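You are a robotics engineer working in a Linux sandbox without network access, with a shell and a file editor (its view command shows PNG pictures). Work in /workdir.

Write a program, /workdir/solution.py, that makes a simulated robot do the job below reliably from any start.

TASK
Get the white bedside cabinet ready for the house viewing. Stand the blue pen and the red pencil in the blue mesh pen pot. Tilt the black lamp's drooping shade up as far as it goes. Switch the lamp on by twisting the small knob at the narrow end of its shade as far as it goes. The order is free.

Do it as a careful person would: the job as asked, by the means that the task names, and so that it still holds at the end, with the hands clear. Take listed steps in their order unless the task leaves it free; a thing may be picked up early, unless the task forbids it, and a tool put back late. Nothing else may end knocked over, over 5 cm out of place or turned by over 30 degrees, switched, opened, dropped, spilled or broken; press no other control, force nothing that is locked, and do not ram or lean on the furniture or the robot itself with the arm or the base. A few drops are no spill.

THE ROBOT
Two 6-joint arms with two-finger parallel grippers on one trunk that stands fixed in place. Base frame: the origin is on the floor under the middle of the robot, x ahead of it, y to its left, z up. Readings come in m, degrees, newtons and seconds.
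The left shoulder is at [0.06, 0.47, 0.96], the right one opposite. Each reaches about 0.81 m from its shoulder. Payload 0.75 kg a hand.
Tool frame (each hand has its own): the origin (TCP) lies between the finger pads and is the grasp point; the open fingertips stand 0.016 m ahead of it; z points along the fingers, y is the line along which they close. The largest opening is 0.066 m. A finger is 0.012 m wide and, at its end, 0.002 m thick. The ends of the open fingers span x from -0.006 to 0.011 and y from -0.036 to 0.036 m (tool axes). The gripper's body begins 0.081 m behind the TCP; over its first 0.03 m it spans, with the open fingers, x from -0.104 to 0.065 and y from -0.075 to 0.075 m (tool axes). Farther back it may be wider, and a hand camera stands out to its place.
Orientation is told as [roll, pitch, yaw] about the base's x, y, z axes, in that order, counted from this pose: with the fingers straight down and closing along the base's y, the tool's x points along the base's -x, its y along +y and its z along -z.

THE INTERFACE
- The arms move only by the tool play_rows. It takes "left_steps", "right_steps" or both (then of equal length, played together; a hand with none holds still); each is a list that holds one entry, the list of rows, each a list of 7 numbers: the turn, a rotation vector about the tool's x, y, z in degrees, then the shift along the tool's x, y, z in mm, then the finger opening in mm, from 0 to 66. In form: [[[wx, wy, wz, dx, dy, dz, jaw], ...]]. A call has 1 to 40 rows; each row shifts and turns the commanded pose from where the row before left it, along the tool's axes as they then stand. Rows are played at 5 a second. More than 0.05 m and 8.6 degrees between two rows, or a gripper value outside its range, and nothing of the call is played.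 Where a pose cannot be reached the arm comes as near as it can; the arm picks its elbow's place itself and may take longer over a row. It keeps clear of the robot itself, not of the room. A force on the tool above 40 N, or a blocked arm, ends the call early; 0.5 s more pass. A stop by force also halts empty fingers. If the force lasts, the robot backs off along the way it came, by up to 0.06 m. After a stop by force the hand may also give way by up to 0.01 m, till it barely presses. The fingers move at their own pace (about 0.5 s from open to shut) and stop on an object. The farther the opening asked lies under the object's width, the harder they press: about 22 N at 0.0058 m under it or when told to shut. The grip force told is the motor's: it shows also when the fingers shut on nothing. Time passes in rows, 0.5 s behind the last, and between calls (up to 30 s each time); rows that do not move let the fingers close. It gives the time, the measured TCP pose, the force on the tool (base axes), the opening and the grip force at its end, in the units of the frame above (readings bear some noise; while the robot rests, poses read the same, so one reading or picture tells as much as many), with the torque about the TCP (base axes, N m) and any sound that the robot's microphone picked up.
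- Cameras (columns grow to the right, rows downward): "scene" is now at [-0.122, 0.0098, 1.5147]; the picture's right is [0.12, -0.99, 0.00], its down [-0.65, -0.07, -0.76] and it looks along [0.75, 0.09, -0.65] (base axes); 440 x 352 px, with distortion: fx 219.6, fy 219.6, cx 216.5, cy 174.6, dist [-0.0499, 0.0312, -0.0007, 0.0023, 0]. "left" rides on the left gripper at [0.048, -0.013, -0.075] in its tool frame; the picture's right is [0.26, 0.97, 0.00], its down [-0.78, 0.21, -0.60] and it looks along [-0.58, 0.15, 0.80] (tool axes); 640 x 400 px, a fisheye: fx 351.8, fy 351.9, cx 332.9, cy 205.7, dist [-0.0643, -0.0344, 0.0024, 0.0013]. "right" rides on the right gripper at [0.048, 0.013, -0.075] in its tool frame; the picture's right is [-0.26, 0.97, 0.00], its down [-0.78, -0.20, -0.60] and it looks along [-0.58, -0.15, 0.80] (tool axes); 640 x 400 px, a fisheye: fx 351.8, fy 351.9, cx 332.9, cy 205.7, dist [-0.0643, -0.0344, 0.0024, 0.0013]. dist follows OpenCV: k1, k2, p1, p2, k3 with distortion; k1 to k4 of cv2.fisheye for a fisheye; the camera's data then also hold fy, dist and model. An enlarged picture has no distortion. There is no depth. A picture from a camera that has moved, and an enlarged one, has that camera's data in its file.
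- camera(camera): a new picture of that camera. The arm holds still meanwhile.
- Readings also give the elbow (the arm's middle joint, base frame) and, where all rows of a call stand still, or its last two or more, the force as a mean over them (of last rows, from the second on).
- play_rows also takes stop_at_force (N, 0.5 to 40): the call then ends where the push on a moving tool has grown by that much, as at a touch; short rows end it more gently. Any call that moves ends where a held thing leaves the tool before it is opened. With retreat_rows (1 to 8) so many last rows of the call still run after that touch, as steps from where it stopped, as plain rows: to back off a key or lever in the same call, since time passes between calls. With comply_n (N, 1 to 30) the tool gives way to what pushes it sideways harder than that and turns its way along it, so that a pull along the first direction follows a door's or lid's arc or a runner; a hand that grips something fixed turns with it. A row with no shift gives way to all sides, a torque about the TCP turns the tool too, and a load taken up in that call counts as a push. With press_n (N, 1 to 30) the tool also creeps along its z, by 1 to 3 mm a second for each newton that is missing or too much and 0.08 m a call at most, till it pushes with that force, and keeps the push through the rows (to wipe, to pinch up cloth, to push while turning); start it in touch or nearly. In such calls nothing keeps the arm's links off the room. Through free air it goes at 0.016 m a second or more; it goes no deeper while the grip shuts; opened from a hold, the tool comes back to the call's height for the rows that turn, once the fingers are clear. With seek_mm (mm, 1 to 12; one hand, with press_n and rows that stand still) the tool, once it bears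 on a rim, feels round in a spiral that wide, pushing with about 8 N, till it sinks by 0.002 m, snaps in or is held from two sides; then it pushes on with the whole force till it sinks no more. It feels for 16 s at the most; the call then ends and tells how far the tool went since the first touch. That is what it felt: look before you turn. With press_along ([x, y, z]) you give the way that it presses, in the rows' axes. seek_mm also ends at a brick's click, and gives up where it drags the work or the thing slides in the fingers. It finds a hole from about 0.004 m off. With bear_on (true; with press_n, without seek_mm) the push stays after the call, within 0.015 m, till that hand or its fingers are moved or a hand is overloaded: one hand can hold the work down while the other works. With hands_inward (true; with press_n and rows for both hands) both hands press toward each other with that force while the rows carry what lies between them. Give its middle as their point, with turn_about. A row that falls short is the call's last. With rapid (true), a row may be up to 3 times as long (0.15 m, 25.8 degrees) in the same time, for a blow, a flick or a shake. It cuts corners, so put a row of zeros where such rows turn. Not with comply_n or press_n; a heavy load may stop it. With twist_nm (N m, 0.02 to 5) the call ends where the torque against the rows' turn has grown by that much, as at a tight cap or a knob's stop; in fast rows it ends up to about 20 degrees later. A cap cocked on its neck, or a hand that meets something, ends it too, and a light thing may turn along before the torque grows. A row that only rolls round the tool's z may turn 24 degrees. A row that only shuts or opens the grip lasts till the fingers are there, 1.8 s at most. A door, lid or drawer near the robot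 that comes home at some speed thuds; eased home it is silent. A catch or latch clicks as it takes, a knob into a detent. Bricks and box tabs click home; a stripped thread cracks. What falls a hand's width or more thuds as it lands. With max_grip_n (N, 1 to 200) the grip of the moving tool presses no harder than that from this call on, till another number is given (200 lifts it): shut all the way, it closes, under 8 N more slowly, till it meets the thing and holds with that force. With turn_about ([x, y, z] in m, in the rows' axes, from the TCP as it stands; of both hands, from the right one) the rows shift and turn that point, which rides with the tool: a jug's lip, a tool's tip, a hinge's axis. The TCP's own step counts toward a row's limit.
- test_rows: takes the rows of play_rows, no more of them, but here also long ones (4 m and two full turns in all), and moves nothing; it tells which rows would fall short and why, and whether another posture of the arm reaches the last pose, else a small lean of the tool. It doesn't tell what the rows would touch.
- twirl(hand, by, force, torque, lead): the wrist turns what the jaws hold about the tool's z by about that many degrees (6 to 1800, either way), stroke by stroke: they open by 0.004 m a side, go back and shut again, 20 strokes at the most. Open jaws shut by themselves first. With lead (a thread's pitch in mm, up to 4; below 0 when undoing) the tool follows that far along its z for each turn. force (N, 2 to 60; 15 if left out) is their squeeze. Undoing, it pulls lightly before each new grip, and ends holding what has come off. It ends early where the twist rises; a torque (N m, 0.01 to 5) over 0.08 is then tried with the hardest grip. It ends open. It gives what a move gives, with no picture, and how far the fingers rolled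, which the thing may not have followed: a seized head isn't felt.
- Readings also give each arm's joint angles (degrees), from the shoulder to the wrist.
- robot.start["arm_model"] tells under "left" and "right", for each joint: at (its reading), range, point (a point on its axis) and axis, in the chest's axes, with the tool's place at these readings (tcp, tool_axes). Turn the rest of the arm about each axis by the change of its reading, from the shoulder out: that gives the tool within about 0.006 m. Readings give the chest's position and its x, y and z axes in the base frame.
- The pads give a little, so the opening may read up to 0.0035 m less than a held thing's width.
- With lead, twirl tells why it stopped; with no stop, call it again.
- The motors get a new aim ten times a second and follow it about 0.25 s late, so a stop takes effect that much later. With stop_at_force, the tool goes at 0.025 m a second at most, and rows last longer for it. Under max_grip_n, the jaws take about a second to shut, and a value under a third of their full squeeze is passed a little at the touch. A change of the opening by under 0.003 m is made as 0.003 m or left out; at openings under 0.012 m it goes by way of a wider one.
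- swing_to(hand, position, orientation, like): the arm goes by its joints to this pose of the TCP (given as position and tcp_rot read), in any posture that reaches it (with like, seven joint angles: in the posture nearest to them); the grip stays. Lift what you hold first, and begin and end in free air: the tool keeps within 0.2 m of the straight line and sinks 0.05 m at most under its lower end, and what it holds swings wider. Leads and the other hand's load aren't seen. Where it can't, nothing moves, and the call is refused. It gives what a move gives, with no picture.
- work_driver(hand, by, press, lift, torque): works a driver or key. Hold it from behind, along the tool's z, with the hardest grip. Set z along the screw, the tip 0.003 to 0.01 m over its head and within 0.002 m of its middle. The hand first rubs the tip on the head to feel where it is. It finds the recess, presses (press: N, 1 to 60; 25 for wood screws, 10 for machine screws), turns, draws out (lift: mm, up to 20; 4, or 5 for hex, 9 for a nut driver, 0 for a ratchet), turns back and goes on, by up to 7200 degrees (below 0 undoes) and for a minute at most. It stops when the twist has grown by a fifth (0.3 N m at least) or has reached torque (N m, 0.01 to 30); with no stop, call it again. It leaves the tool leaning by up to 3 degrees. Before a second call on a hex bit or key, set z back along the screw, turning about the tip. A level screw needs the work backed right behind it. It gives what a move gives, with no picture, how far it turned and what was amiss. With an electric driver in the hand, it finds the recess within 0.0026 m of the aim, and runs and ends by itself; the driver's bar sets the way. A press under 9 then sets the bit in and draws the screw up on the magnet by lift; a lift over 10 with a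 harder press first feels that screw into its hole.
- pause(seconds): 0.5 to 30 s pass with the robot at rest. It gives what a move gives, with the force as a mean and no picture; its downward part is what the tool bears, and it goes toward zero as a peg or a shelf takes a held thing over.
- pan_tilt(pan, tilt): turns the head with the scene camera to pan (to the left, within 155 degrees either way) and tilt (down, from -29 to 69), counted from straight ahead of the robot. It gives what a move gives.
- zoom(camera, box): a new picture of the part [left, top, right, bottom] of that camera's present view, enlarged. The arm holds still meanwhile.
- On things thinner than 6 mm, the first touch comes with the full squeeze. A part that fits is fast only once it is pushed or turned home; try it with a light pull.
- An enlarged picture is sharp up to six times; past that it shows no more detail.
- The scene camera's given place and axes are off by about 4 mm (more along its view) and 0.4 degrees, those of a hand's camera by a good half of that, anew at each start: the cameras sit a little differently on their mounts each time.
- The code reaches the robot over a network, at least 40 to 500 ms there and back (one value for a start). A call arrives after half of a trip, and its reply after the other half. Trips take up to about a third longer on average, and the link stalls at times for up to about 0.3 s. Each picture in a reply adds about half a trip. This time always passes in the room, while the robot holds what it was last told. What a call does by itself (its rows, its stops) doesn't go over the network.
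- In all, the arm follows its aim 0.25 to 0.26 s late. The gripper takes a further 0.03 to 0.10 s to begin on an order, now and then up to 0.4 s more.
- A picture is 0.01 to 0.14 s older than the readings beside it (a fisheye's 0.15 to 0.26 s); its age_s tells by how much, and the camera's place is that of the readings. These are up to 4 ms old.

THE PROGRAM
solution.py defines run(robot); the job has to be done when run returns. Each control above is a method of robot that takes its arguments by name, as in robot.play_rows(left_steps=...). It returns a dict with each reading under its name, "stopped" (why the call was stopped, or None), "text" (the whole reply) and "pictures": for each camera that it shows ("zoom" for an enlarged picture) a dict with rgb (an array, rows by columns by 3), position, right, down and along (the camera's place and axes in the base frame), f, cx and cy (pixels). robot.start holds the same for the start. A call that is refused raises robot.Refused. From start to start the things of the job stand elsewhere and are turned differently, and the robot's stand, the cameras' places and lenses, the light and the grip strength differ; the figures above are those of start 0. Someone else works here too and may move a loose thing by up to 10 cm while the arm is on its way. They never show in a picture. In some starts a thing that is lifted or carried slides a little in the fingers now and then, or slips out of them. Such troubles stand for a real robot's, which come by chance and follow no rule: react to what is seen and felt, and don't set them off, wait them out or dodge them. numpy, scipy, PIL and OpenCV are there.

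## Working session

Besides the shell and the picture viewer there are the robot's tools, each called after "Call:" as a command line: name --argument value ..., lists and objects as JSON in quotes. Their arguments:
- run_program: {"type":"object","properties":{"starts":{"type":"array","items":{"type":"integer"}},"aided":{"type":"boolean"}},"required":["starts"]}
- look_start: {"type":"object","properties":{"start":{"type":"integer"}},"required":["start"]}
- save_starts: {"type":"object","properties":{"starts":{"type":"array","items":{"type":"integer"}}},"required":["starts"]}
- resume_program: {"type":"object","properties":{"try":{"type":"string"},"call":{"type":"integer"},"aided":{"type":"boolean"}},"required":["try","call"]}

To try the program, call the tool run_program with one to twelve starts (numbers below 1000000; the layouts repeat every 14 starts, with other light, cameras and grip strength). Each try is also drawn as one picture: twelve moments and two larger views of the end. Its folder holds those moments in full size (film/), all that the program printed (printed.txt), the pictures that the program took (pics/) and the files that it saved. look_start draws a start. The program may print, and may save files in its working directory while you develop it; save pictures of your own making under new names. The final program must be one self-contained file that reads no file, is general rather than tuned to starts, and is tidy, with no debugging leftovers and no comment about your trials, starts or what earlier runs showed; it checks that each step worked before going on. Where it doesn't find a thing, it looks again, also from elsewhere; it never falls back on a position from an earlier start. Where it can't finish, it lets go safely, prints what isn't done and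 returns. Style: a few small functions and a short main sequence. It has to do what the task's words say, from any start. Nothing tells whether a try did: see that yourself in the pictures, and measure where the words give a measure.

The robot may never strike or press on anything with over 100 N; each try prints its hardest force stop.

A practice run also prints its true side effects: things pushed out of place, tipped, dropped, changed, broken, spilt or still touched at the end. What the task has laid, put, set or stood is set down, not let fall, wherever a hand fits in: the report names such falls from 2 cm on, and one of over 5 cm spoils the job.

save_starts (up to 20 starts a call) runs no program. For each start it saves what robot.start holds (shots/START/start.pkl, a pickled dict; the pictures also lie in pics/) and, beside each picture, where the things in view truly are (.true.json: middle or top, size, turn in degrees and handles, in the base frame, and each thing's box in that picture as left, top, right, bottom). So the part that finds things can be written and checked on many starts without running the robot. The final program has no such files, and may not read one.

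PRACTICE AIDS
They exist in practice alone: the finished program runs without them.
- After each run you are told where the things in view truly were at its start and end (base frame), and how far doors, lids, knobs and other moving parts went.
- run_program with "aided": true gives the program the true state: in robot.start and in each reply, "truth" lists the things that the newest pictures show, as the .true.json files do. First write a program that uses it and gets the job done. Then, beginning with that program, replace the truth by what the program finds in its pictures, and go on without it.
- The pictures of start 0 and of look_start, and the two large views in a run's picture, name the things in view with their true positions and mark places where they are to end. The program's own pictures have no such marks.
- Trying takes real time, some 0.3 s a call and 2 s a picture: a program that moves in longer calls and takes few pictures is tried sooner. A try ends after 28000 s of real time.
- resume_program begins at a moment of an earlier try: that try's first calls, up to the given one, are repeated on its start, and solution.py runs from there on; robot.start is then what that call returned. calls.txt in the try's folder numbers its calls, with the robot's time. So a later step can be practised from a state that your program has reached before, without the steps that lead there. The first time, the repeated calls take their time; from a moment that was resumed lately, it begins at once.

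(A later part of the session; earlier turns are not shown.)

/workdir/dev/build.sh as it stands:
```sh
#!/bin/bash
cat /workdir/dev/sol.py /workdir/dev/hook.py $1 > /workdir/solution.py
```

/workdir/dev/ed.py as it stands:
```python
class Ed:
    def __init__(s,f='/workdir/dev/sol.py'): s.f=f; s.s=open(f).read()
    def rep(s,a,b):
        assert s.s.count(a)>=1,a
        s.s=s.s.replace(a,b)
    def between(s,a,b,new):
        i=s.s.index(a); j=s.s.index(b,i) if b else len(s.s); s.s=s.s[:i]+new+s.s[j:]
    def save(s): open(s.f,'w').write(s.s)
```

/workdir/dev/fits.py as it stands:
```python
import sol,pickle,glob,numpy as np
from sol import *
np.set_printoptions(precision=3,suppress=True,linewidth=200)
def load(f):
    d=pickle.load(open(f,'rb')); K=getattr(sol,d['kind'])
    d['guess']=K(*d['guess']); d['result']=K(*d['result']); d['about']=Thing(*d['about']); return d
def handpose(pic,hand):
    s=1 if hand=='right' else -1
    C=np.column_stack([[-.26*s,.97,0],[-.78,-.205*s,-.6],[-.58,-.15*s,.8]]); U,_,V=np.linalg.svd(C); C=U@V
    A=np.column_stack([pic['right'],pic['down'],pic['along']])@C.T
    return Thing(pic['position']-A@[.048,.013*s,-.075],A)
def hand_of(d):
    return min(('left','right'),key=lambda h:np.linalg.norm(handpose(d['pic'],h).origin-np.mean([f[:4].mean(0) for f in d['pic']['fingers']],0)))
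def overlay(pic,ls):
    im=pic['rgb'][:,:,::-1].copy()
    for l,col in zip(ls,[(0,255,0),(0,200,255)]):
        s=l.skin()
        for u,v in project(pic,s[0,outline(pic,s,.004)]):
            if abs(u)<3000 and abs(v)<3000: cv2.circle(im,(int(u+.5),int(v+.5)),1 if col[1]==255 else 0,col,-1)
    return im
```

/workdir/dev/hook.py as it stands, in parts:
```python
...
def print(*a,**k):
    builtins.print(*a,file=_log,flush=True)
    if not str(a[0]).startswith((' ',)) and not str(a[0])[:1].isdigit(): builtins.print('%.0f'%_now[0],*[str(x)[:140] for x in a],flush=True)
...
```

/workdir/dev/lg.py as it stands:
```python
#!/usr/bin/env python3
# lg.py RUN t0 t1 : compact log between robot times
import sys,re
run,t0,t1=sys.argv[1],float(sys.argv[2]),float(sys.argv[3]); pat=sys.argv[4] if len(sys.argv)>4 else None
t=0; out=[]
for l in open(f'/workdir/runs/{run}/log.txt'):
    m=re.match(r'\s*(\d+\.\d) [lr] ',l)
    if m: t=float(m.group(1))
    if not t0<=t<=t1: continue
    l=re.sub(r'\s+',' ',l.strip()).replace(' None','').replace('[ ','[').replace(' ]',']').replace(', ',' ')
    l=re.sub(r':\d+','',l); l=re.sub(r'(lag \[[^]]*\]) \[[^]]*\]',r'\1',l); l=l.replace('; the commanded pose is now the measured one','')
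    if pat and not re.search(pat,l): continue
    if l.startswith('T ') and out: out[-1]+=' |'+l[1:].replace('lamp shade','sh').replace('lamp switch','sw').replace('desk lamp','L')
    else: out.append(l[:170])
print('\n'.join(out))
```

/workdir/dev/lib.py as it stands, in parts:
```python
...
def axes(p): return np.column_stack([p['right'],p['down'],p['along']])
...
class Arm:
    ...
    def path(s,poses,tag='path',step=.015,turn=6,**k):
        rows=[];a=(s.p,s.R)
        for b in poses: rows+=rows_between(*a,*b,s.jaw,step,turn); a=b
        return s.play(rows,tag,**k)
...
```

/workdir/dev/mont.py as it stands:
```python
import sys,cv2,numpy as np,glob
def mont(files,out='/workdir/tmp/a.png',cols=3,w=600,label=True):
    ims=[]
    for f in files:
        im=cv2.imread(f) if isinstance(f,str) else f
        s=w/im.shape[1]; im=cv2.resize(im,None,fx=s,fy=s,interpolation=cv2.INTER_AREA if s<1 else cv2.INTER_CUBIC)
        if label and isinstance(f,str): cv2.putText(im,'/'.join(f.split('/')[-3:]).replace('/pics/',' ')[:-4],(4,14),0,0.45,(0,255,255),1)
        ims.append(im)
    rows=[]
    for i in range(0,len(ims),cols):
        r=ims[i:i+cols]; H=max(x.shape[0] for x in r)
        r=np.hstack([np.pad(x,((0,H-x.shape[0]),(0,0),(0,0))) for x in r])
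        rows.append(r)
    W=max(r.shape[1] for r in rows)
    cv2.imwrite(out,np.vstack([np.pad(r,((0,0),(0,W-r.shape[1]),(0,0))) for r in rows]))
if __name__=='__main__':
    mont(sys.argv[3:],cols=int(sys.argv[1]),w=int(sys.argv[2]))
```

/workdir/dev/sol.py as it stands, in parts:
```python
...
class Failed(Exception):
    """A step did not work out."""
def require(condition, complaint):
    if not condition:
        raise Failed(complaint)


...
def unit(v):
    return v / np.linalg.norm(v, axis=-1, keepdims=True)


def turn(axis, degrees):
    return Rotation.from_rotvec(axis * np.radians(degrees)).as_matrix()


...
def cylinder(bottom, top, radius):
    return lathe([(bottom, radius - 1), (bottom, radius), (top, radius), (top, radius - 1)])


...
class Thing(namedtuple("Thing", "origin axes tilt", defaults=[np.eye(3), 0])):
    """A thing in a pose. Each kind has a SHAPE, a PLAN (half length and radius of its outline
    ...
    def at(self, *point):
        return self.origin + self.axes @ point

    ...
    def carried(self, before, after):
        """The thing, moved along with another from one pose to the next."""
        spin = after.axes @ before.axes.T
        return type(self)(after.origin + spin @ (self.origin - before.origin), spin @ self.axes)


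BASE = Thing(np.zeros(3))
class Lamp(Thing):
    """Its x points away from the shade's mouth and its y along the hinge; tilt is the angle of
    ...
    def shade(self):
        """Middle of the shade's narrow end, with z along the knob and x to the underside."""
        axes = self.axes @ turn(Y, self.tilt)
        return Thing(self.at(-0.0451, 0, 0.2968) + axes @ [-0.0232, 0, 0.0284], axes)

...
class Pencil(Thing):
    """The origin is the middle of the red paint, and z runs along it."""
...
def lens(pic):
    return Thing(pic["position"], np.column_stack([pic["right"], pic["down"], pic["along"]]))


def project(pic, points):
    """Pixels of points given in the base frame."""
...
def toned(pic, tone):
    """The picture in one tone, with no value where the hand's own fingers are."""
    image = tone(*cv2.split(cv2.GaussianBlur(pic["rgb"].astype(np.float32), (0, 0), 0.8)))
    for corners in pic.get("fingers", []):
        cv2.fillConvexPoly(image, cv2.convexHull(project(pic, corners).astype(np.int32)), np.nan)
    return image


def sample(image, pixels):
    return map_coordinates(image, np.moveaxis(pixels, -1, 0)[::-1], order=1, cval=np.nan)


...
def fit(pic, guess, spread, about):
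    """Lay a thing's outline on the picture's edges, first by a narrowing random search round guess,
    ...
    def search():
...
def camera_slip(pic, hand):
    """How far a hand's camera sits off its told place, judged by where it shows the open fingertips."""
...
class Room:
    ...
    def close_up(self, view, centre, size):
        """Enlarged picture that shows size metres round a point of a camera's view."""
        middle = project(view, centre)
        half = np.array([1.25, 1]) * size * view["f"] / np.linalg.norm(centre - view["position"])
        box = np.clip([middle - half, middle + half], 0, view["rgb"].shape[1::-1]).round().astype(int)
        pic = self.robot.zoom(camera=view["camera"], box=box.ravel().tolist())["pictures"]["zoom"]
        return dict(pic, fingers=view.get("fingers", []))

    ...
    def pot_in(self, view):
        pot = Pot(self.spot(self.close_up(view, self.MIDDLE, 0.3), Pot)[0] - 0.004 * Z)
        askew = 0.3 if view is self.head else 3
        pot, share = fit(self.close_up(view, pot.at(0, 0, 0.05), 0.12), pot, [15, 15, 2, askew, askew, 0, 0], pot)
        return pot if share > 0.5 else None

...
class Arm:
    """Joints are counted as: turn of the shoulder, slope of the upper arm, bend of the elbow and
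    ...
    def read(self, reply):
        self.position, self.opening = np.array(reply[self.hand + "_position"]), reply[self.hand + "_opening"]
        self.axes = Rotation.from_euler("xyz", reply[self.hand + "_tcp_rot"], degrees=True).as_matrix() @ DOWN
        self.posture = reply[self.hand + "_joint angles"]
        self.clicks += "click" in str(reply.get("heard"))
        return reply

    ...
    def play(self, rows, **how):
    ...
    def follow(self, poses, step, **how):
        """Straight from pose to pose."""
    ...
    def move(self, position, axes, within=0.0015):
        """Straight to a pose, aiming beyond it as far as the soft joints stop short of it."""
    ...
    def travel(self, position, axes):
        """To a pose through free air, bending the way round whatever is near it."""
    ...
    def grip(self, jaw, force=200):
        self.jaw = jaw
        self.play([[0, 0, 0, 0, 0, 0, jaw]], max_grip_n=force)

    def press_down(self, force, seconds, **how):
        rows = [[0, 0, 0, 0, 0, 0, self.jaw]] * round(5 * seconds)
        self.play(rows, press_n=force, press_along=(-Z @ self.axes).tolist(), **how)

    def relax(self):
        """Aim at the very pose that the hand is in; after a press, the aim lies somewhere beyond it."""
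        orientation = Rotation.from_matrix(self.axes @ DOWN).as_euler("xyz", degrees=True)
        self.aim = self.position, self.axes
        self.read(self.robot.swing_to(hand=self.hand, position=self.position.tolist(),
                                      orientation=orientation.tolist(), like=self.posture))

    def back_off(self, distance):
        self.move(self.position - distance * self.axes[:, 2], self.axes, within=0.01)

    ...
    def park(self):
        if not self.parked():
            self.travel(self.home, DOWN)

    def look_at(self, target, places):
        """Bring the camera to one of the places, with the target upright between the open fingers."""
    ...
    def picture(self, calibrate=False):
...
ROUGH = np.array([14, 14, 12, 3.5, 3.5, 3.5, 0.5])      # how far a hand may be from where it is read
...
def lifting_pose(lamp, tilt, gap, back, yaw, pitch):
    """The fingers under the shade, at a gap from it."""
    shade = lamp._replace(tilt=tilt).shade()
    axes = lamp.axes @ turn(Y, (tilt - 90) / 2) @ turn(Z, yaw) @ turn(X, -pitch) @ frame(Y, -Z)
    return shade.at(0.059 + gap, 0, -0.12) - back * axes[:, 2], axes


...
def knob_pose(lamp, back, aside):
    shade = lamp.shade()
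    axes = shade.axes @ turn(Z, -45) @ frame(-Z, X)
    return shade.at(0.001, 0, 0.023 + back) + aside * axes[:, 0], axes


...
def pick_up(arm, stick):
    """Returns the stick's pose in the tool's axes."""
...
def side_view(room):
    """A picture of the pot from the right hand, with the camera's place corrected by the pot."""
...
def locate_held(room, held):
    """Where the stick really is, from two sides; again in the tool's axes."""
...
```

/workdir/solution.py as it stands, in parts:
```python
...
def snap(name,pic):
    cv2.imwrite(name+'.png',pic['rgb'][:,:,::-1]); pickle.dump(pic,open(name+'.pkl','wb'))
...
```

```bash
cd /workdir/dev; cat > t19.py <<'EOF'
from fits import *
import sys,re
files=[]
for run in ('017_start0','017_start3','017_start5'):
    L=open(f'../runs/{run}/log.txt').read().split('\n')
    for i,l in enumerate(L):
        if 'TOUCH' in l: files.append(f'../runs/{run}/fit%s.pkl'%re.search(r'FIT (\d+)',L[i+1]).group(1))
ims=[]
for f in files:
    d=load(f); p=d['pic']; F=p['fingers']; op=np.linalg.norm(F[0][0]-F[1][0])+.003
    hull=np.vstack([(Arm.FINGER_HULL+Y*op/2)*[1,s,1] for s in (1,-1)]); W=np.vstack(F)
    R=Rotation.align_vectors(W-W.mean(0),hull-hull.mean(0))[0].as_matrix()
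    slip={'0':(2,-2.3,-6),'3':(-1.3,-.4,-2),'5':(-2.5,-.5,-.7)}[f.split('/')[2][-1]]
    p=dict(p,position=p['position']+R@slip/1000)
    out=[]
    if d['kind']=='Pencil':
        for r,h in ((3.8,68.5),(3.6,68.5),(3.4,68.5),(3.6,66)):
            Pencil.SHAPE=cylinder(-h,h,r); t,s=fit(p,d['guess'],[8,8,5,2,2,2,0],d['about']); out.append((r,h,round(s,2),((t.origin-d['guess'].origin)*1000).round(1)))
    else:
        t,s=fit(p,d['guess'],[8,8,5,2,2,2,0],d['about']); out.append((round(s,2),((t.origin-d['guess'].origin)*1000).round(1)))
    print(f[8:],d['kind'],*out); ims.append(overlay(p,[t]))
from mont import mont
mont([ims[i] for i in (0,1,3,4,6,7)],cols=3,w=560)
EOF
python3 t19.py
```

```text
017_start0/fit13.pkl Pen (np.float64(0.88), array([-0.1,  1. ,  1.7]))
017_start0/fit31.pkl Pencil (3.8, 68.5, np.float64(0.69), array([ 10. ,  -3.6, -16. ])) (3.6, 68.5, np.float64(0.71), array([ 7.5, -3.7, -9.9])) (3.4, 68.5, np.float64(0.72), array([ 5. , -3.4, -6.7])) (3.6, 66, np.float64(0.72), array([  5.1,  -3.1, -10. ]))
017_start3/fit13.pkl Pen (np.float64(0.92), array([ 0.7,  0.9, -6.5]))
017_start3/fit19.pkl Pen (np.float64(0.9), array([ 5.8,  4.2, -1.9]))
017_start3/fit37.pkl Pencil (3.8, 68.5, np.float64(0.79), array([  7.5, -13.7, -15. ])) (3.6, 68.5, np.float64(0.79), array([  5.8, -11.1, -12.1])) (3.4, 68.5, np.float64(0.8), array([ 3.8, -8.2, -9.3])) (3.6, 66, np.float64(0.78), array([  4.8,  -9.1, -11.7]))
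017_start5/fit13.pkl Pen (np.float64(0.89), array([ 1.2, -1.2,  1.4]))
017_start5/fit19.pkl Pen (np.float64(0.91), array([ 1.2, -1.3,  1.9]))
017_start5/fit37.pkl Pencil (3.8, 68.5, np.float64(1.0), array([ 2.3, -5.8, -9.3])) (3.6, 68.5, np.float64(1.0), array([ 0.5, -3.2, -6.8])) (3.4, 68.5, np.float64(1.0), array([-1.2, -0.8, -4.4])) (3.6, 66, np.float64(1.0), array([-0.5, -1.1, -6.3]))
017_start5/fit38.pkl Pencil (3.8, 68.5, np.float64(1.0), array([  2.3,  -4.9, -10.4])) (3.6, 68.5, np.float64(1.0), array([ 0.7, -2.4, -8.2])) (3.4, 68.5, np.float64(1.0), array([-1.2,  0.4, -5.5])) (3.6, 66, np.float64(1.0), array([-0.4, -0.2, -7.6]))
017_start5/fit39.pkl Pencil (3.8, 68.5, np.float64(0.99), array([  1.8,  -4.5, -10.2])) (3.6, 68.5, np.float64(1.0), array([-0. , -1.9, -7.5])) (3.4, 68.5, np.float64(1.0), array([-1.9,  0.8, -5.1])) (3.6, 66, np.float64(0.99), array([-0.9,  0.2, -7.2]))
```

View /workdir/tmp/a.png

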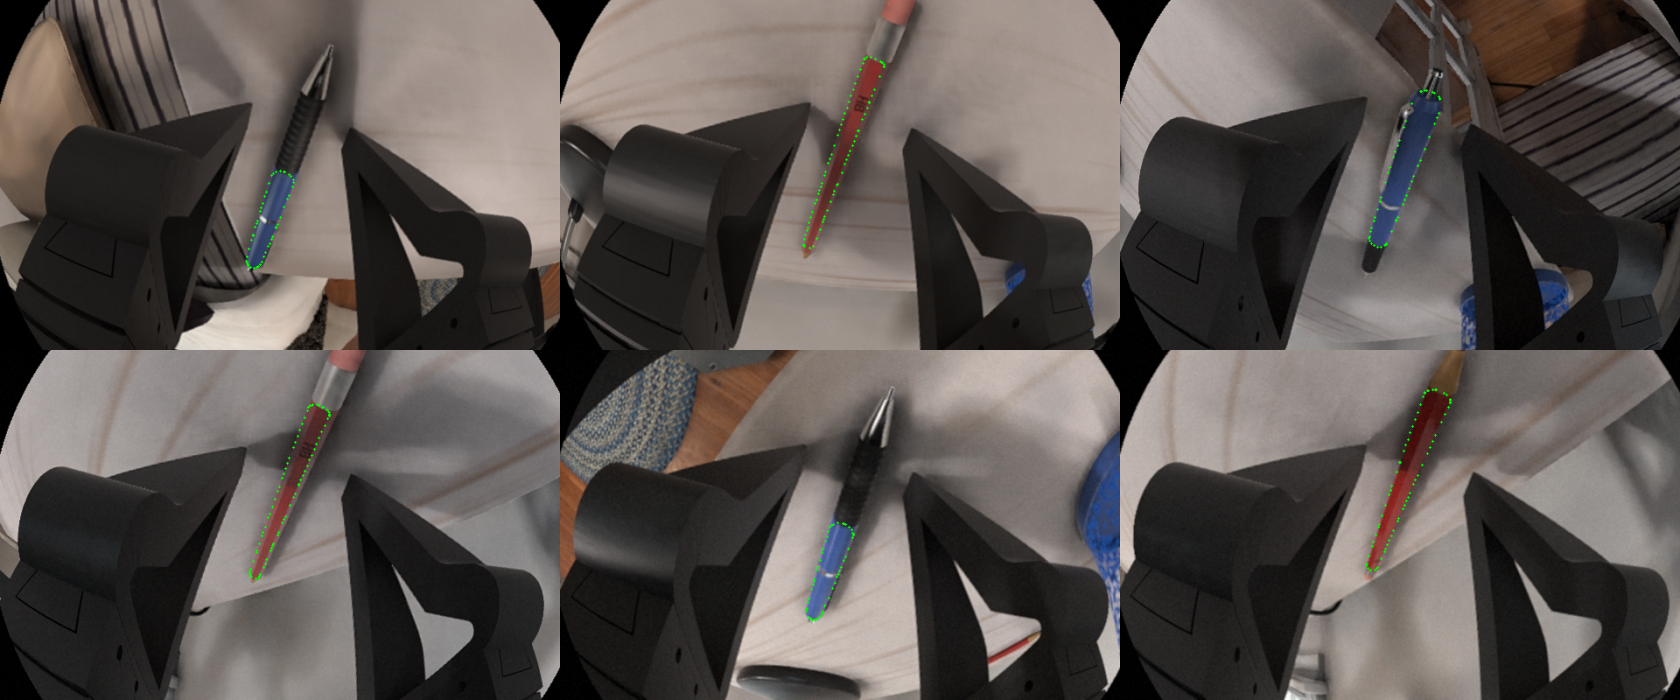

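```bash
cd /workdir/runs; for r in 017_start5 017_start3 017_start0; do ls $r/pics | grep left | tail -2; done; ls 017_start5 017_start5/film | grep -v fit | tr '\n' ' '; cd ../dev; python3 mont.py 3 560 $(ls ../runs/017_start5/pics/*left.png | tail -1) $(ls ../runs/017_start3/pics/*left.png | tail -1) $(ls ../runs/017_start0/pics/*left.png | tail -1) ../runs/017_start5/fit52.png $(ls ../runs/017_start5/fit*.png | tail -2 | head -1) $(ls ../runs/017_start5/fit*.png | tail -1)
```

```text
363_left.json
363_left.png
475_left.json
475_left.png
423_left.json
423_left.png
017_start5: calls.txt film film.png log.txt pics printed.txt solution.py  017_start5/film: 00_0s.png 01_26s.png 02_50s.png 03_86s.png 04_118s.png 05_152s.png 06_194s.png 07_248s.png 08_310s.png 09_406s.png 10_505s.png 11_599s.png 
```

View /workdir/tmp/a.png

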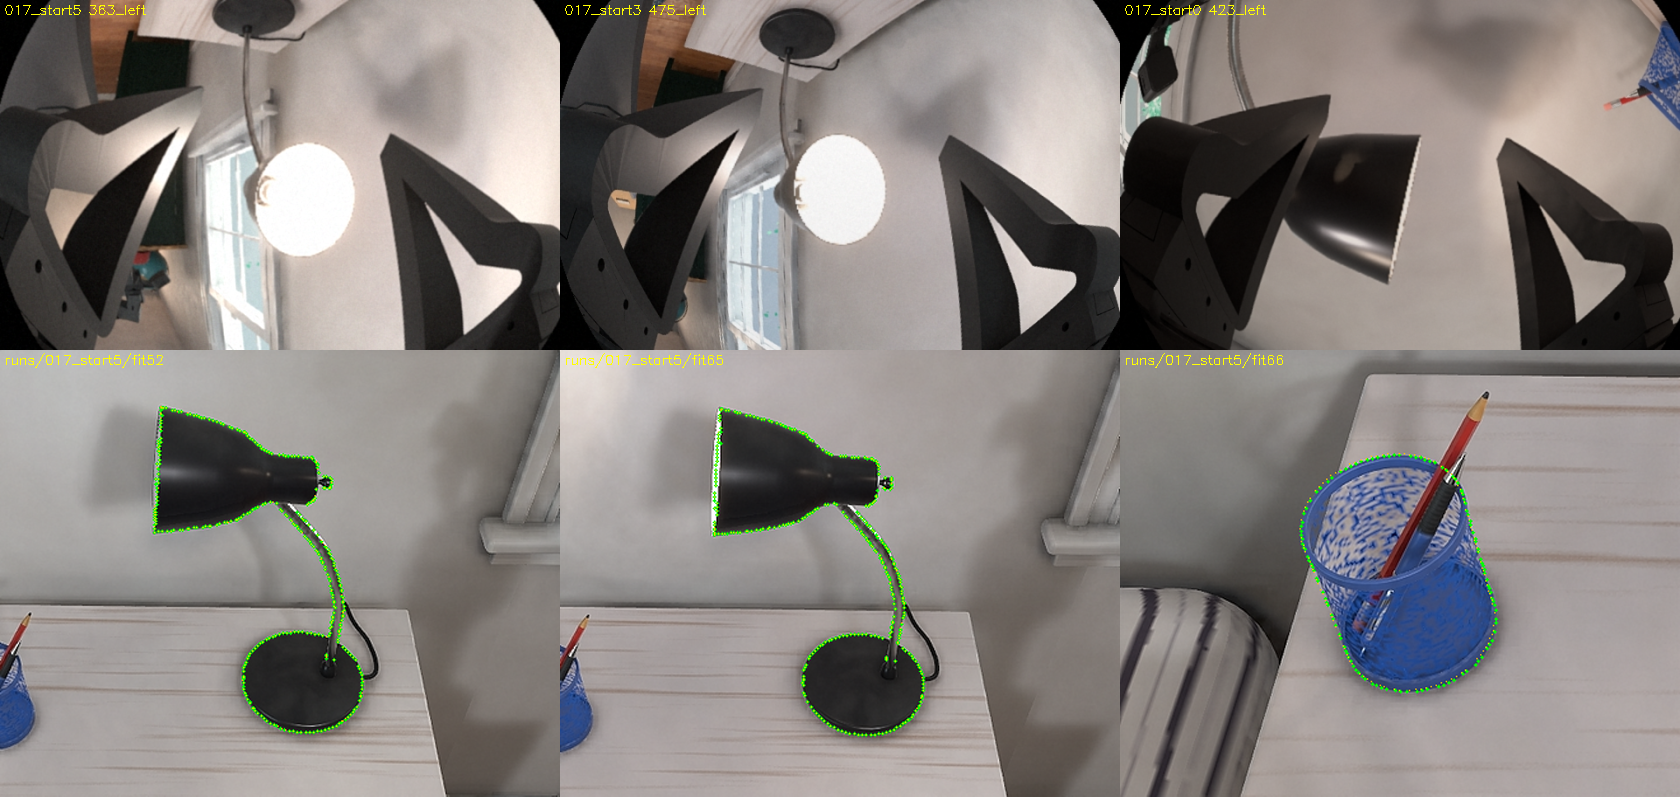

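```bash
cd /workdir/dev; cp sol.py sol_v2.py; cat > /tmp/e.py <<'EOF'
import sys; sys.path.insert(0,'/workdir/dev')
from ed import Ed
e=Ed()
e.rep("cylinder(-68.5, 68.5, 3.8)","cylinder(-68, 68, 3.6)")
e.between("def camera_slip(","class Room:",'''def fingertip_match(pic, hand, slips):
    """How well the open fingertips fit the picture if the camera sits off its told place by each slip."""
    rim = np.array([(11.6, 46.5, -5.7), (7.8, 34.5, 16.3), (7.8, 33, 16.3), (-2.1, 33, 16.3), (-9.7, 35, -5.7)])
    rims = np.array([rim, rim[::-1] * [1, -1, 1]]) / 1000 - slips[:, None, None]
    corners = project(pic, hand.origin + rims @ hand.axes.T)
    points = np.linspace(corners[:, :, :-1], corners[:, :, 1:], 8)[1:-1]
    out = 1.5 * unit(np.diff(corners, axis=2))[..., ::-1] * [-1, 1]
    image = toned(pic, brightness)
    return np.clip(sample(image, points + out) - sample(image, points - out), -0.2, 0.6).mean((0, 2, 3))


''')
e.rep('''                            *itertools.product((-14, 20), (-1, 44), (-45, -65))]) / 1000
''','''                            *itertools.product((-14, 20), (-1, 44), (-45, -65))]) / 1000
    SLIPS = np.mgrid[-8:8.1:0.5, -6:6.1:0.5, -9:9.1:1].reshape(3, -1).T / 1000
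''')
e.rep('''        self.jaw, self.load, self.slip, self.clicks = 66, np.empty((0, 4)), np.zeros(3), 0
''','''        self.jaw, self.load, self.clicks = 66, np.empty((0, 4)), 0
''')
e.rep('''        self.camera = lens(self.robot.start["pictures"][hand]).carried(Thing(*self.aim), BASE)
''','''        pic = self.robot.start["pictures"][hand]
        self.camera = lens(pic).carried(Thing(*self.aim), BASE)
        self.slip_match = fingertip_match(pic, Thing(*self.aim), self.SLIPS) - 500 * (self.SLIPS ** 2).sum(1)
''')
e.between("    def move(self,","    def travel(",'''    def move(self, position, axes, within=0.0015):
        """Straight to a pose, aiming beyond it as far as the soft joints stop short of it."""
        lead, twist = np.zeros(3), np.zeros(3)
        for _ in range(14):
            self.follow([(position + lead, turn(twist, 1) @ axes)] * 2, step=0.01)
            if np.linalg.norm(position - self.position) < within:
                return
            lead = np.clip(lead + position - self.position, -0.014, [0.014, 0.014, 0.032])
            twist = np.clip(twist + Rotation.from_matrix(axes @ self.axes.T).as_rotvec(degrees=True), -3, 3)
        require(np.linalg.norm(position - self.position) < within + 0.008, f"the {self.hand} hand did not get there")

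''')
e.between("    def press_down(self","    def relax(",'''    def press(self, way, force, seconds, **how):
        rows = [[0, 0, 0, 0, 0, 0, self.jaw]] * round(5 * seconds)
        self.play(rows, press_n=force, press_along=(way @ self.axes).tolist(), **how)

''')
e.between("    def picture(self","# ---------------------------------------------------------------- the lamp",'''    def picture(self):
        """A picture from this hand, its camera's place set right by where it shows the fingertips."""
        pic = self.robot.camera(camera=self.hand)["pictures"][self.hand]
        if self.opening > 0.065:
            self.slip_match += fingertip_match(pic, Thing(self.position, self.axes), self.SLIPS)
        hulls = [(self.FINGER_HULL + Y * self.opening / 2) * [1, side, 1] for side in (1, -1)]
        return dict(pic, camera=self.hand, position=pic["position"] + self.axes @ self.SLIPS[self.slip_match.argmax()],
                    fingers=[self.position + hull @ self.axes.T for hull in hulls])

    def sight(self, thing, spread):
        """The thing as this hand's camera has it, which takes in the errors of the arm's readings."""
        seen, share = fit(self.picture(), thing, spread, Thing(self.position))
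        require(share > 0.5, f"the {self.hand} hand does not see the {type(thing).__name__.lower()} where it was")
        return seen


''')
e.rep("arm.press_down(10, 2, bear_on=True)","arm.press(-Z, 10, 2, bear_on=True)")
e.rep("arm.press_down(3, 2)","arm.press(-Z, 3, 3)")
e.rep("arm.press_down(2, 2.4)","arm.press(-Z, 2, 2.4)")
e.between("    arm.follow([lifting_pose(seen, tilt, 0, 0","    arm.move(*lifting_pose(seen, Lamp.RAISED, 0.025, 0, *style)",'''    sweep = [lifting_pose(seen, tilt, 0, 0, *style) for tilt in np.linspace(lamp.tilt, Lamp.RAISED, 9)]
    arm.follow([(position + 0.015 * Z, axes) for position, axes in sweep], step=0.006)
    arm.press(Z, 8, 5)
    arm.relax()
''')
e.between("def twist_knob(","def lamp_is_on(",'''def straddle_knob(arm, lamp):
    """Look and move until the knob is between the open fingertips."""
    for _ in range(4):
        arm.move(*knob_pose(lamp, 0, 0), within=0.001)
        lamp = arm.sight(lamp, ROUGH / 4)
        miss = (knob_pose(lamp, 0, 0)[0] - arm.position) @ arm.axes
        print("   KNOB", (miss * 1000).round(1))
        if np.abs(miss).max() < 0.0016:
            return lamp
    raise Failed("the fingers do not come to rest round the knob")


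def twist_knob(arm):
    """One stroke of 60 degrees, with a grip so light that it slips at the knob's stop."""
    arm.grip(0, 12)
    require(0.006 < arm.opening < 0.013, "the knob is not in the fingers")
    arm.follow([(arm.aim[0], arm.aim[1] @ turn(Z, -60))], step=0.01)
    require(arm.opening > 0.006, "the knob slid out of the fingers")
    arm.relax()
    arm.grip(66)


def switch_on(room):
    """The switch clicks half way, so a stroke without a click that follows a whole one ends at the stop."""
    arm = room.right
    arm.grip(66)
    arm.travel(*knob_pose(room.lamp, 0.06, 0.07))
    seen = arm.sight(room.lamp, ROUGH)
    arm.move(*knob_pose(seen, 0.03, 0.04), within=0.004)
    seen = arm.sight(seen, ROUGH / 3)
    arm.move(*knob_pose(seen, 0.015, 0), within=0.003)
    seen = arm.sight(seen, ROUGH / 4)
    for _ in range(3):
        seen, clicked = straddle_knob(arm, seen), arm.clicks
        twist_knob(arm)
        if clicked:
            break
    arm.back_off(0.06)
    room.twisted = True


''')
e.rep("[8, 8, 1, 2, 2, 2, 0])","[8, 8, 0, 2, 2, 2, 0])")
e.rep('''def pick_up(arm, stick):
    """Returns the stick's pose in the tool's axes."""
    arm.grip(66)
''','''def pick_up(room, stick):
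    """Returns the stick's pose in the tool's axes."""
    arm, pot = room.left, pot_from_side(room)[1]
    arm.grip(66)
''')
e.rep('''    arm.travel(*grasp_pose(stick, 0.1, *style))
''','''    arm.travel(*grasp_pose(stick, 0.12, *style))
    require(np.linalg.norm(pot_from_side(room)[1].origin - pot.origin) < 0.012, "the pot has been moved")
''')
e.between("def side_view(","def locate_held(",'''def side_view(room):
    """A picture from the right hand, with the camera's place corrected by the pot."""
    pic, seen = pot_from_side(room)
    eye = lens(pic).carried(seen, room.pot)
    return dict(pic, position=eye.origin, fingers=[], **dict(zip(("right", "down", "along"), eye.axes.T)))


''')
e.rep('''def grasp_pose(stick''','''def pot_from_side(room):
    """A picture from the right hand, which keeps watch beside the pot, and the pot as it shows there."""
    pic = room.close_up(room.right.picture(), room.pot.at(0, 0, 0.12), 0.19)
    seen, share = fit(pic, room.pot, ROUGH, Thing(room.right.position))
    require(share > 0.5, "the right hand does not see the pot where it was")
    return pic, seen


def grasp_pose(stick''')
e.rep("pick_up(room.left, stick)","pick_up(room, stick)")
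e.rep('''    room.right.look_at(room.pot.at(0, 0, 0.12), itertools.product((0.24, 0.28), (-0.24, -0.18), (0.92, 0.97)))
''','''    room.right.look_at(room.pot.at(0, 0, 0.12), itertools.product((0.24, 0.28), (-0.24, -0.18), (0.92, 0.97)))
    room.pot = room.pot_in(room.head) or room.pot
''')
e.rep('''    arm.room.close_up(arm.room.head, arm.room.pot.at(0, 0, 0.08), 0.12)
''','')
e.rep('''    if kind in room.potted:
        side_view(room) if room.right.position[2] < 1.05 else None
''','')
e.save()
EOF
python3 /tmp/e.py; cat > x1.py <<'EOF'
_on=lamp_is_on; _k=[0]
def lamp_is_on(room):
    mouth = room.lamp.shade().at(0, 0, -0.12)
    room.left.look_at(mouth, itertools.product((0.28, 0.34), (0.32, 0.38), (1.05, 1.12)))
    p=room.left.picture(); p['lamp']=tuple(room.lamp); _k[0]+=1; snap('mouth%d_%d'%(_k[0],room.twisted),p); room.left.park()
    print('   SLIP',*[a.SLIPS[a.slip_match.argmax()]*1000 for a in (room.left,room.right)])
    return room.twisted
EOF
./build.sh x1.py; python3 -c "import ast;ast.parse(open('/workdir/solution.py').read())"; grep -n "press_down\|calibrate" sol.py
```

```text
(no output)
```

Call:
run_program --starts '[0,3,7,10,2,1]' --aided true

```text
start 0: the program ran to its end; ended at 576 s after 283 calls; force stops 0; side effects: none; picture: runs/019_start0/film.png
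truly, at the start (base frame, m): pen middle [0.35, 0.306, 0.725], turned -23.0 degrees; pen pot middle [0.538, 0.269, 0.769], turned 44.0 degrees; pencil middle [0.438, 0.101, 0.724], turned -16.0 degrees; lamp shade middle [0.447, -0.001, 0.986], turned to -28.0 degrees (shut -30.0, open 35.0)
truly, at the end (base frame, m): pen middle [0.538, 0.265, 0.784], turned -39.0 degrees; pen pot middle [0.537, 0.273, 0.769], turned 46.0 degrees; pencil middle [0.551, 0.267, 0.795], turned 141.0 degrees; lamp shade middle [0.461, 0.003, 1.047], turned to 34.4 degrees (shut -30.0, open 35.0)
truly, parts that move: lamp shade turns from -30 (shut) to 35 (open) degrees: -28 at the start, -28.3 to 35 on the way, 34.4 at the end; lamp switch turns from 0 (shut) to 90 (open) degrees: -0 at the start, -0 to 90 on the way, 89.9 at the end; tide pools book cover turns from 0 (shut) to 180 (open) degrees: -0 at the start, -0 to -0 on the way, -0 at the end; cabinet left door turns from 0 (shut) to 105 (open) degrees: 0 at the start, 0 to 0 on the way, 0 at the end; cabinet right door turns from 0 (shut) to 105 (open) degrees: 0 at the start, 0 to 0 on the way, 0 at the end
575 All done.

start 3: the program ran to its end; ended at 486 s after 316 calls; force stops 1, the hardest at 40 N; side effects: none; picture: runs/019_start3/film.png
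truly, at the start (base frame, m): pen middle [0.314, 0.139, 0.725], turned 37.0 degrees; pen pot middle [0.398, 0.305, 0.769], turned -179.0 degrees; pencil middle [0.535, 0.112, 0.724], turned -65.0 degrees; lamp shade middle [0.447, -0.001, 0.986], turned to -28.0 degrees (shut -30.0, open 35.0); lamp switch middle [0.454, -0.053, 1.063], turned to -0.0 degrees (shut 0.0, open 90.0); desk lamp middle [0.46, -0.095, 0.871], turned -82.0 degrees
truly, at the end (base frame, m): pen middle [0.395, 0.298, 0.783], turned -74.0 degrees; pen pot middle [0.398, 0.305, 0.769], turned -179.0 degrees; pencil middle [0.411, 0.29, 0.797], turned 93.0 degrees; lamp shade middle [0.465, 0.005, 1.047], turned to 35.0 degrees (shut -30.0, open 35.0)
truly, parts that move: lamp shade turns from -30 (shut) to 35 (open) degrees: -28 at the start, -28.3 to 35 on the way, 35 at the end; lamp switch turns from 0 (shut) to 90 (open) degrees: -0 at the start, -0 to 90 on the way, 90 at the end; cabinet left door turns from 0 (shut) to 105 (open) degrees: 0 at the start, 0 to 0 on the way, 0 at the end; tide pools book cover turns from 0 (shut) to 180 (open) degrees: -0 at the start, -0 to -0 on the way, -0 at the end; cabinet right door turns from 0 (shut) to 105 (open) degrees: 0 at the start, 0 to 0 on the way, 0 at the end
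232 standing the pencil in the pot: stopped in row 1 (left hand): the force on the tool passed its limit at 40 N (the readings are from after th
486 All done.

start 7: the program ran to its end; ended at 484 s after 316 calls; force stops 0; side effects: none; picture: runs/019_start7/film.png
truly, at the start (base frame, m): pen middle [0.36, 0.333, 0.725], turned 63.0 degrees; pen pot middle [0.489, 0.134, 0.769], turned 17.0 degrees; pencil middle [0.363, 0.165, 0.724], turned -100.0 degrees; lamp shade middle [0.447, 0.049, 0.986], turned to -28.0 degrees (shut -30.0, open 35.0); lamp switch middle [0.454, -0.003, 1.063], turned to -0.0 degrees (shut 0.0, open 90.0); desk lamp middle [0.46, -0.045, 0.871], turned -82.0 degrees
truly, at the end (base frame, m): pen middle [0.487, 0.127, 0.784], turned -66.0 degrees; pen pot middle [0.489, 0.134, 0.769], turned 17.0 degrees; pencil middle [0.499, 0.122, 0.795], turned 113.0 degrees; lamp shade middle [0.463, 0.053, 1.047], turned to 34.5 degrees (shut -30.0, open 35.0)
truly, parts that move: lamp shade turns from -30 (shut) to 35 (open) degrees: -28 at the start, -28.3 to 35 on the way, 34.5 at the end; lamp switch turns from 0 (shut) to 90 (open) degrees: -0 at the start, -0 to 90 on the way, 89.9 at the end; tide pools book cover turns from 0 (shut) to 180 (open) degrees: -0 at the start, -0 to -0 on the way, -0 at the end; cabinet left door turns from 0 (shut) to 105 (open) degrees: 0 at the start, 0 to 0 on the way, 0 at the end; cabinet right door turns from 0 (shut) to 105 (open) degrees: 0 at the start, 0 to 0 on the way, 0 at the end
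226 standing the pencil in the pot: the left hand does not see the pencil where it was
484 All done.

start 10: the program ran to its end; ended at 445 s after 278 calls; force stops 0; side effects: none; picture: runs/019_start10/film.png
truly, at the start (base frame, m): pen middle [0.388, 0.162, 0.725], turned 79.0 degrees; pen pot middle [0.495, 0.147, 0.769], turned 153.0 degrees; pencil middle [0.303, 0.04, 0.724], turned 103.0 degrees; lamp shade middle [0.447, -0.001, 0.986], turned to -28.0 degrees (shut -30.0, open 35.0); lamp switch middle [0.454, -0.053, 1.063], turned to -0.0 degrees (shut 0.0, open 90.0); desk lamp middle [0.46, -0.095, 0.871], turned -82.0 degrees
truly, at the end (base frame, m): pen middle [0.492, 0.14, 0.782], turned 98.0 degrees; pen pot middle [0.495, 0.147, 0.769], turned 153.0 degrees; pencil middle [0.505, 0.132, 0.797], turned -85.0 degrees; lamp shade middle [0.47, 0.004, 1.046], turned to 34.0 degrees (shut -30.0, open 35.0)
truly, parts that move: lamp shade turns from -30 (shut) to 35 (open) degrees: -28 at the start, -28.3 to 35 on the way, 34 at the end; lamp switch turns from 0 (shut) to 90 (open) degrees: -0 at the start, -0 to 90 on the way, 89.9 at the end; tide pools book cover turns from 0 (shut) to 180 (open) degrees: -0 at the start, -0 to -0 on the way, -0 at the end; cabinet left door turns from 0 (shut) to 105 (open) degrees: 0 at the start, 0 to 0 on the way, 0 at the end; cabinet right door turns from 0 (shut) to 105 (open) degrees: 0 at the start, 0 to 0 on the way, 0 at the end
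445 All done.

start 2: the program ran to its end; ended at 504 s after 325 calls; force stops 0; side effects: none; picture: runs/019_start2/film.png
truly, at the start (base frame, m): pen middle [0.376, 0.212, 0.725], turned 33.0 degrees; pen pot middle [0.566, 0.203, 0.769], turned -145.0 degrees; pencil middle [0.559, 0.108, 0.724], turned 168.0 degrees; lamp shade middle [0.497, -0.001, 0.986], turned to -28.0 degrees (shut -30.0, open 35.0); lamp switch middle [0.504, -0.053, 1.063], turned to -0.0 degrees (shut 0.0, open 90.0)
truly, at the end (base frame, m): pen middle [0.568, 0.196, 0.782], turned 134.0 degrees; pen pot middle [0.566, 0.203, 0.769], turned -145.0 degrees; pencil middle [0.583, 0.196, 0.797], turned -49.0 degrees; lamp shade middle [0.515, 0.007, 1.046], turned to 34.0 degrees (shut -30.0, open 35.0)
truly, parts that move: lamp shade turns from -30 (shut) to 35 (open) degrees: -28 at the start, -28.3 to 35 on the way, 34 at the end; lamp switch turns from 0 (shut) to 90 (open) degrees: -0 at the start, -0 to 90 on the way, 89.9 at the end; tide pools book cover turns from 0 (shut) to 180 (open) degrees: -0 at the start, -0 to -0 on the way, -0 at the end; cabinet left door turns from 0 (shut) to 105 (open) degrees: 0 at the start, 0 to 0 on the way, 0 at the end; cabinet right door turns from 0 (shut) to 105 (open) degrees: 0 at the start, 0 to 0 on the way, 0 at the end
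29 raising the shade: the right hand does not see the lamp where it was
504 All done.

start 1: the program ran to its end; ended at 472 s after 294 calls; force stops 0; side effects: none; picture: runs/019_start1/film.png
truly, at the start (base frame, m): pen middle [0.48, 0.162, 0.725], turned 139.0 degrees; pen pot middle [0.432, 0.329, 0.769], turned -108.0 degrees; pencil middle [0.344, 0.049, 0.724], turned -92.0 degrees; lamp shade middle [0.447, 0.049, 0.986], turned to -28.0 degrees (shut -30.0, open 35.0); lamp switch middle [0.454, -0.003, 1.063], turned to -0.0 degrees (shut 0.0, open 90.0); desk lamp middle [0.46, -0.045, 0.871], turned -82.0 degrees
truly, at the end (base frame, m): pen middle [0.43, 0.323, 0.783], turned -75.0 degrees; pen pot middle [0.432, 0.329, 0.769], turned -108.0 degrees; pencil middle [0.444, 0.316, 0.796], turned 100.0 degrees; lamp shade middle [0.466, 0.057, 1.047], turned to 34.8 degrees (shut -30.0, open 35.0)
truly, parts that move: lamp shade turns from -30 (shut) to 35 (open) degrees: -28 at the start, -28.3 to 35 on the way, 34.8 at the end; lamp switch turns from 0 (shut) to 90 (open) degrees: -0 at the start, -0 to 90 on the way, 89.9 at the end; tide pools book cover turns from 0 (shut) to 180 (open) degrees: -0 at the start, -0 to -0 on the way, -0 at the end; cabinet left door turns from 0 (shut) to 105 (open) degrees: 0 at the start, 0 to 0 on the way, 0 at the end; cabinet right door turns from 0 (shut) to 105 (open) degrees: 0 at the start, 0 to 0 on the way, 0 at the end
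472 All done.
```

```bash
cd /workdir/dev; python3 lg.py 019_start3 208 240 | cut -c1-220; echo; python3 lg.py 019_start2 18 30 | cut -c1-260; echo;  python3 lg.py 019_start7 215 227 | cut -c1-260
```

```text
214.0 l travel<pick_up [0.4993 0.2046 0.8335] lag [5.9 -4. 6.6] F [-12.7 6.3 3.6] o 0.066 q [24 30 96 30 37 -63]
215.0 l move<travel [0.5004 0.204 0.8333] lag [4.8 -3.4 6.8] F [-12.4 7.4 4.4] o 0.066 q [24 30 96 30 37 -63]
216.0 l move<travel [0.5046 0.2016 0.837] lag [5.4 -4.3 9.9] F [-13.3 6.1 1.5] o 0.066 q [24 30 95 30 37 -62]
FIT 34 Pot share 0.83 at [0.4161 0.3087 0.7331] moved mm [10.7 0.7 10.7] rot [1.1 -0. -0.9] z [-0.001 -0.015 1.]
FIT 35 Pencil share 1.00 at [0.5418 0.1033 0.7275] moved mm [-5. -7. -0.6] rot [0.2 0.4 -0.7] z [-0.407 0.914 0.011]
220.4 l move<pick_up [0.5109 0.1642 0.7664] lag [5.7 -4.3 7.7] F [-14.2 8.0 6.5] o 0.066 q [28 42 89 32 32 -62]
221.7 l move<pick_up [0.5176 0.1594 0.7729] lag [4.7 -3.8 8.8] F [-14.2 7.9 3.4] o 0.066 q [28 42 87 32 32 -62]
FIT 36 Pencil share 0.87 at [0.5416 0.1056 0.7271] moved mm [-0.1 2.3 -0.4] rot [0.3 0.2 0.1] z [-0.408 0.913 0.017]
223.5 l grip<pick_up [0.5179 0.1585 0.7732] lag [4.4 -2.9 8.5] F [-11.9 5.7 4.8] o 0.036 q [28 42 87 32 32 -62]
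225.1 l move<touch_down [0.5186 0.1489 0.7431] lag [5.3 -3.6 7.3] F [-14.6 8.9 6.0] o 0.036 q [30 47 84 31 32 -60]
226.2 l move<touch_down [0.5227 0.146 0.747] lag [6.5 -4.3 10.8] F [-13.1 8.1 5.2] o 0.036 q [30 47 83 31 32 -60]
227.2 l move<touch_down [0.5236 0.1454 0.7482] lag [6.9 -4.5 13.] F [-13.4 7.8 2.4] o 0.036 q [30 47 82 31 32 -60]
230.8 l press<touch_down [0.5258 0.1446 0.7411] lag [4.7 -3.7 20.1] F [-17.5 10.8 10.2] o 0.0362 q [30 49 82 32 31 -61]
TOUCH Pencil (-1 62 0) [1.9 -0.7 2.7]
FIT 37 Pencil share 0.66 at [0.54 0.1081 0.7291] moved mm [-1.7 2.5 -0.7] rot [0.9 0.1 0.] z [-0.408 0.912 0.033]
MISS [3.7 1.9 1.9]
232.3 l grip<pick_up [0.5244 0.1423 0.7411] lag [1.4 2.3 0.] F [-0.3 -1.7 -0.1] o 0.0254 q [30 49 82 32 31 -61] stopped in row 1 (left hand): the force on the tool passed | pencil [0.534 0.111 0.724] -65.0 0
FAILED: stopped in row 1 (left hand): the force on the tool passed its limit at 40 N (the readings are from after the stop)
standing the pencil in the pot: stopped in row 1 (left hand): the force on the tool passed its limit at 40 N (the readings are from after the stop)
233.3 l grip<let_go [0.5243 0.1423 0.7412] lag [0.1 0. -0.1] F [-1.9 1.3 0.1] o 0.006 q [30 49 82 32 31 -61]
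234.1 l relax<let_go [0.5243 0.1422 0.7411] lag [0. 0.1 0.1] F [-4.0 2.8 7.4] o 0.006 q [30 49 82 32 31 -61] | pencil [0.534 0.111 0.724] -66.0 0
236.2 l grip<let_go [0.5245 0.1426 0.7412] lag [-0.2 -0.3 0.] F [-6.8 3.1 0.1] o 0.066 q [30 49 82 32 31 -61]
238.4 l move<back_off [0.5066 0.1701 0.7694] lag [7. -2.4 25.2] F [15.2 -8.3 -10.4] o 0.066 q [28 42 89 30 34 -62]
239.8 l move<back_off [0.5126 0.1674 0.7936] lag [8. -2.2 26.2] F [15.8 -9.9 -8.2] o 0.066 q [28 39 89 30 34 -61]

22.1 r travel<hold_stem [0.5011 -0.2092 0.9089] lag [4.8 -0.1 -1.9] F [-13.3 -4.1 3.6] o 0.066 q [12 28 100 74 58 -117] | L [0.51 -0.095 0.871] -82.0 0
23.2 r move<travel [0.5018 -0.2089 0.9091] lag [4.1 -0.4 -2.1] F [-12.8 -3.7 3.2] o 0.066 q [12 29 100 75 58 -117]
FIT 03 Lamp share 0.87 at [0.4953 -0.0988 0.6951] moved mm [-14.4 5.5 -20.8] rot [-6.7 -4.7 8.3] tilt -27.9 cap moved [-51.6 40.7 -30.6]
28.0 r move<hold_stem [0.4879 -0.138 0.8666] lag [2.7 0.2 -2.9] F [-13.9 -7.6 4.2] o 0.066 q [22 35 93 70 51 -119]
29.1 r move<hold_stem [0.49 -0.1371 0.8643] lag [3.4 -0.4 -3.5] F [-15.3 -6.8 4.3] o 0.066 q [22 35 93 70 51 -119]
FIT 04 Lamp share 0.34 at [0.4997 -0.0853 0.7048] moved mm [4.4 13.5 9.7] rot [0.5 0.1 -1.1] tilt -27.9 cap moved [6.7 11.3 10.6]
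FAILED: the right hand does not see the lamp where it was
raising the shade: the right hand does not see the lamp where it was

219.1 l travel<pick_up [0.3418 0.0735 0.8347] lag [2. -3.3 5.5] F [-11.1 20.1 1.6] o 0.0661 q [61 52 56 -16 96 143]
220.2 l move<travel [0.3422 0.0729 0.8344] lag [1.6 -2.7 5.8] F [-12.1 22.2 1.8] o 0.0661 q [61 52 55 -17 96 143]
221.2 l move<travel [0.344 0.071 0.8387] lag [1.3 -3.6 7.3] F [-10.9 21.5 -0.2] o 0.0661 q [61 52 54 -17 96 144]
FIT 34 Pot share 0.75 at [0.4874 0.1385 0.7085] moved mm [2.2 -3. -14.3] rot [-2.5 0.3 0.1] z [0.01 0.045 0.999]
FIT 35 Pencil share 1.00 at [0.374 0.1705 0.7294] moved mm [13.7 2.3 1.3] rot [0.7 -0.1 -4.4] z [-0.241 -0.97 -0.008]
225.8 l move<pick_up [0.358 0.1098 0.7728] lag [0.8 -0.2 2.1] F [2.5 -5.0 4.9] o 0.0661 q [59 52 69 -20 82 142] | pencil [0.309 0.194 0.724] -101.0 54
FIT 36 Pencil share 0.00 at [0.374 0.1705 0.7294] moved mm [0. 0. 0.] rot [0. 0. 0.] z [-0.241 -0.97 -0.008]
FAILED: the left hand does not see the pencil where it was
standing the pencil in the pot: the left hand does not see the pencil where it was
```

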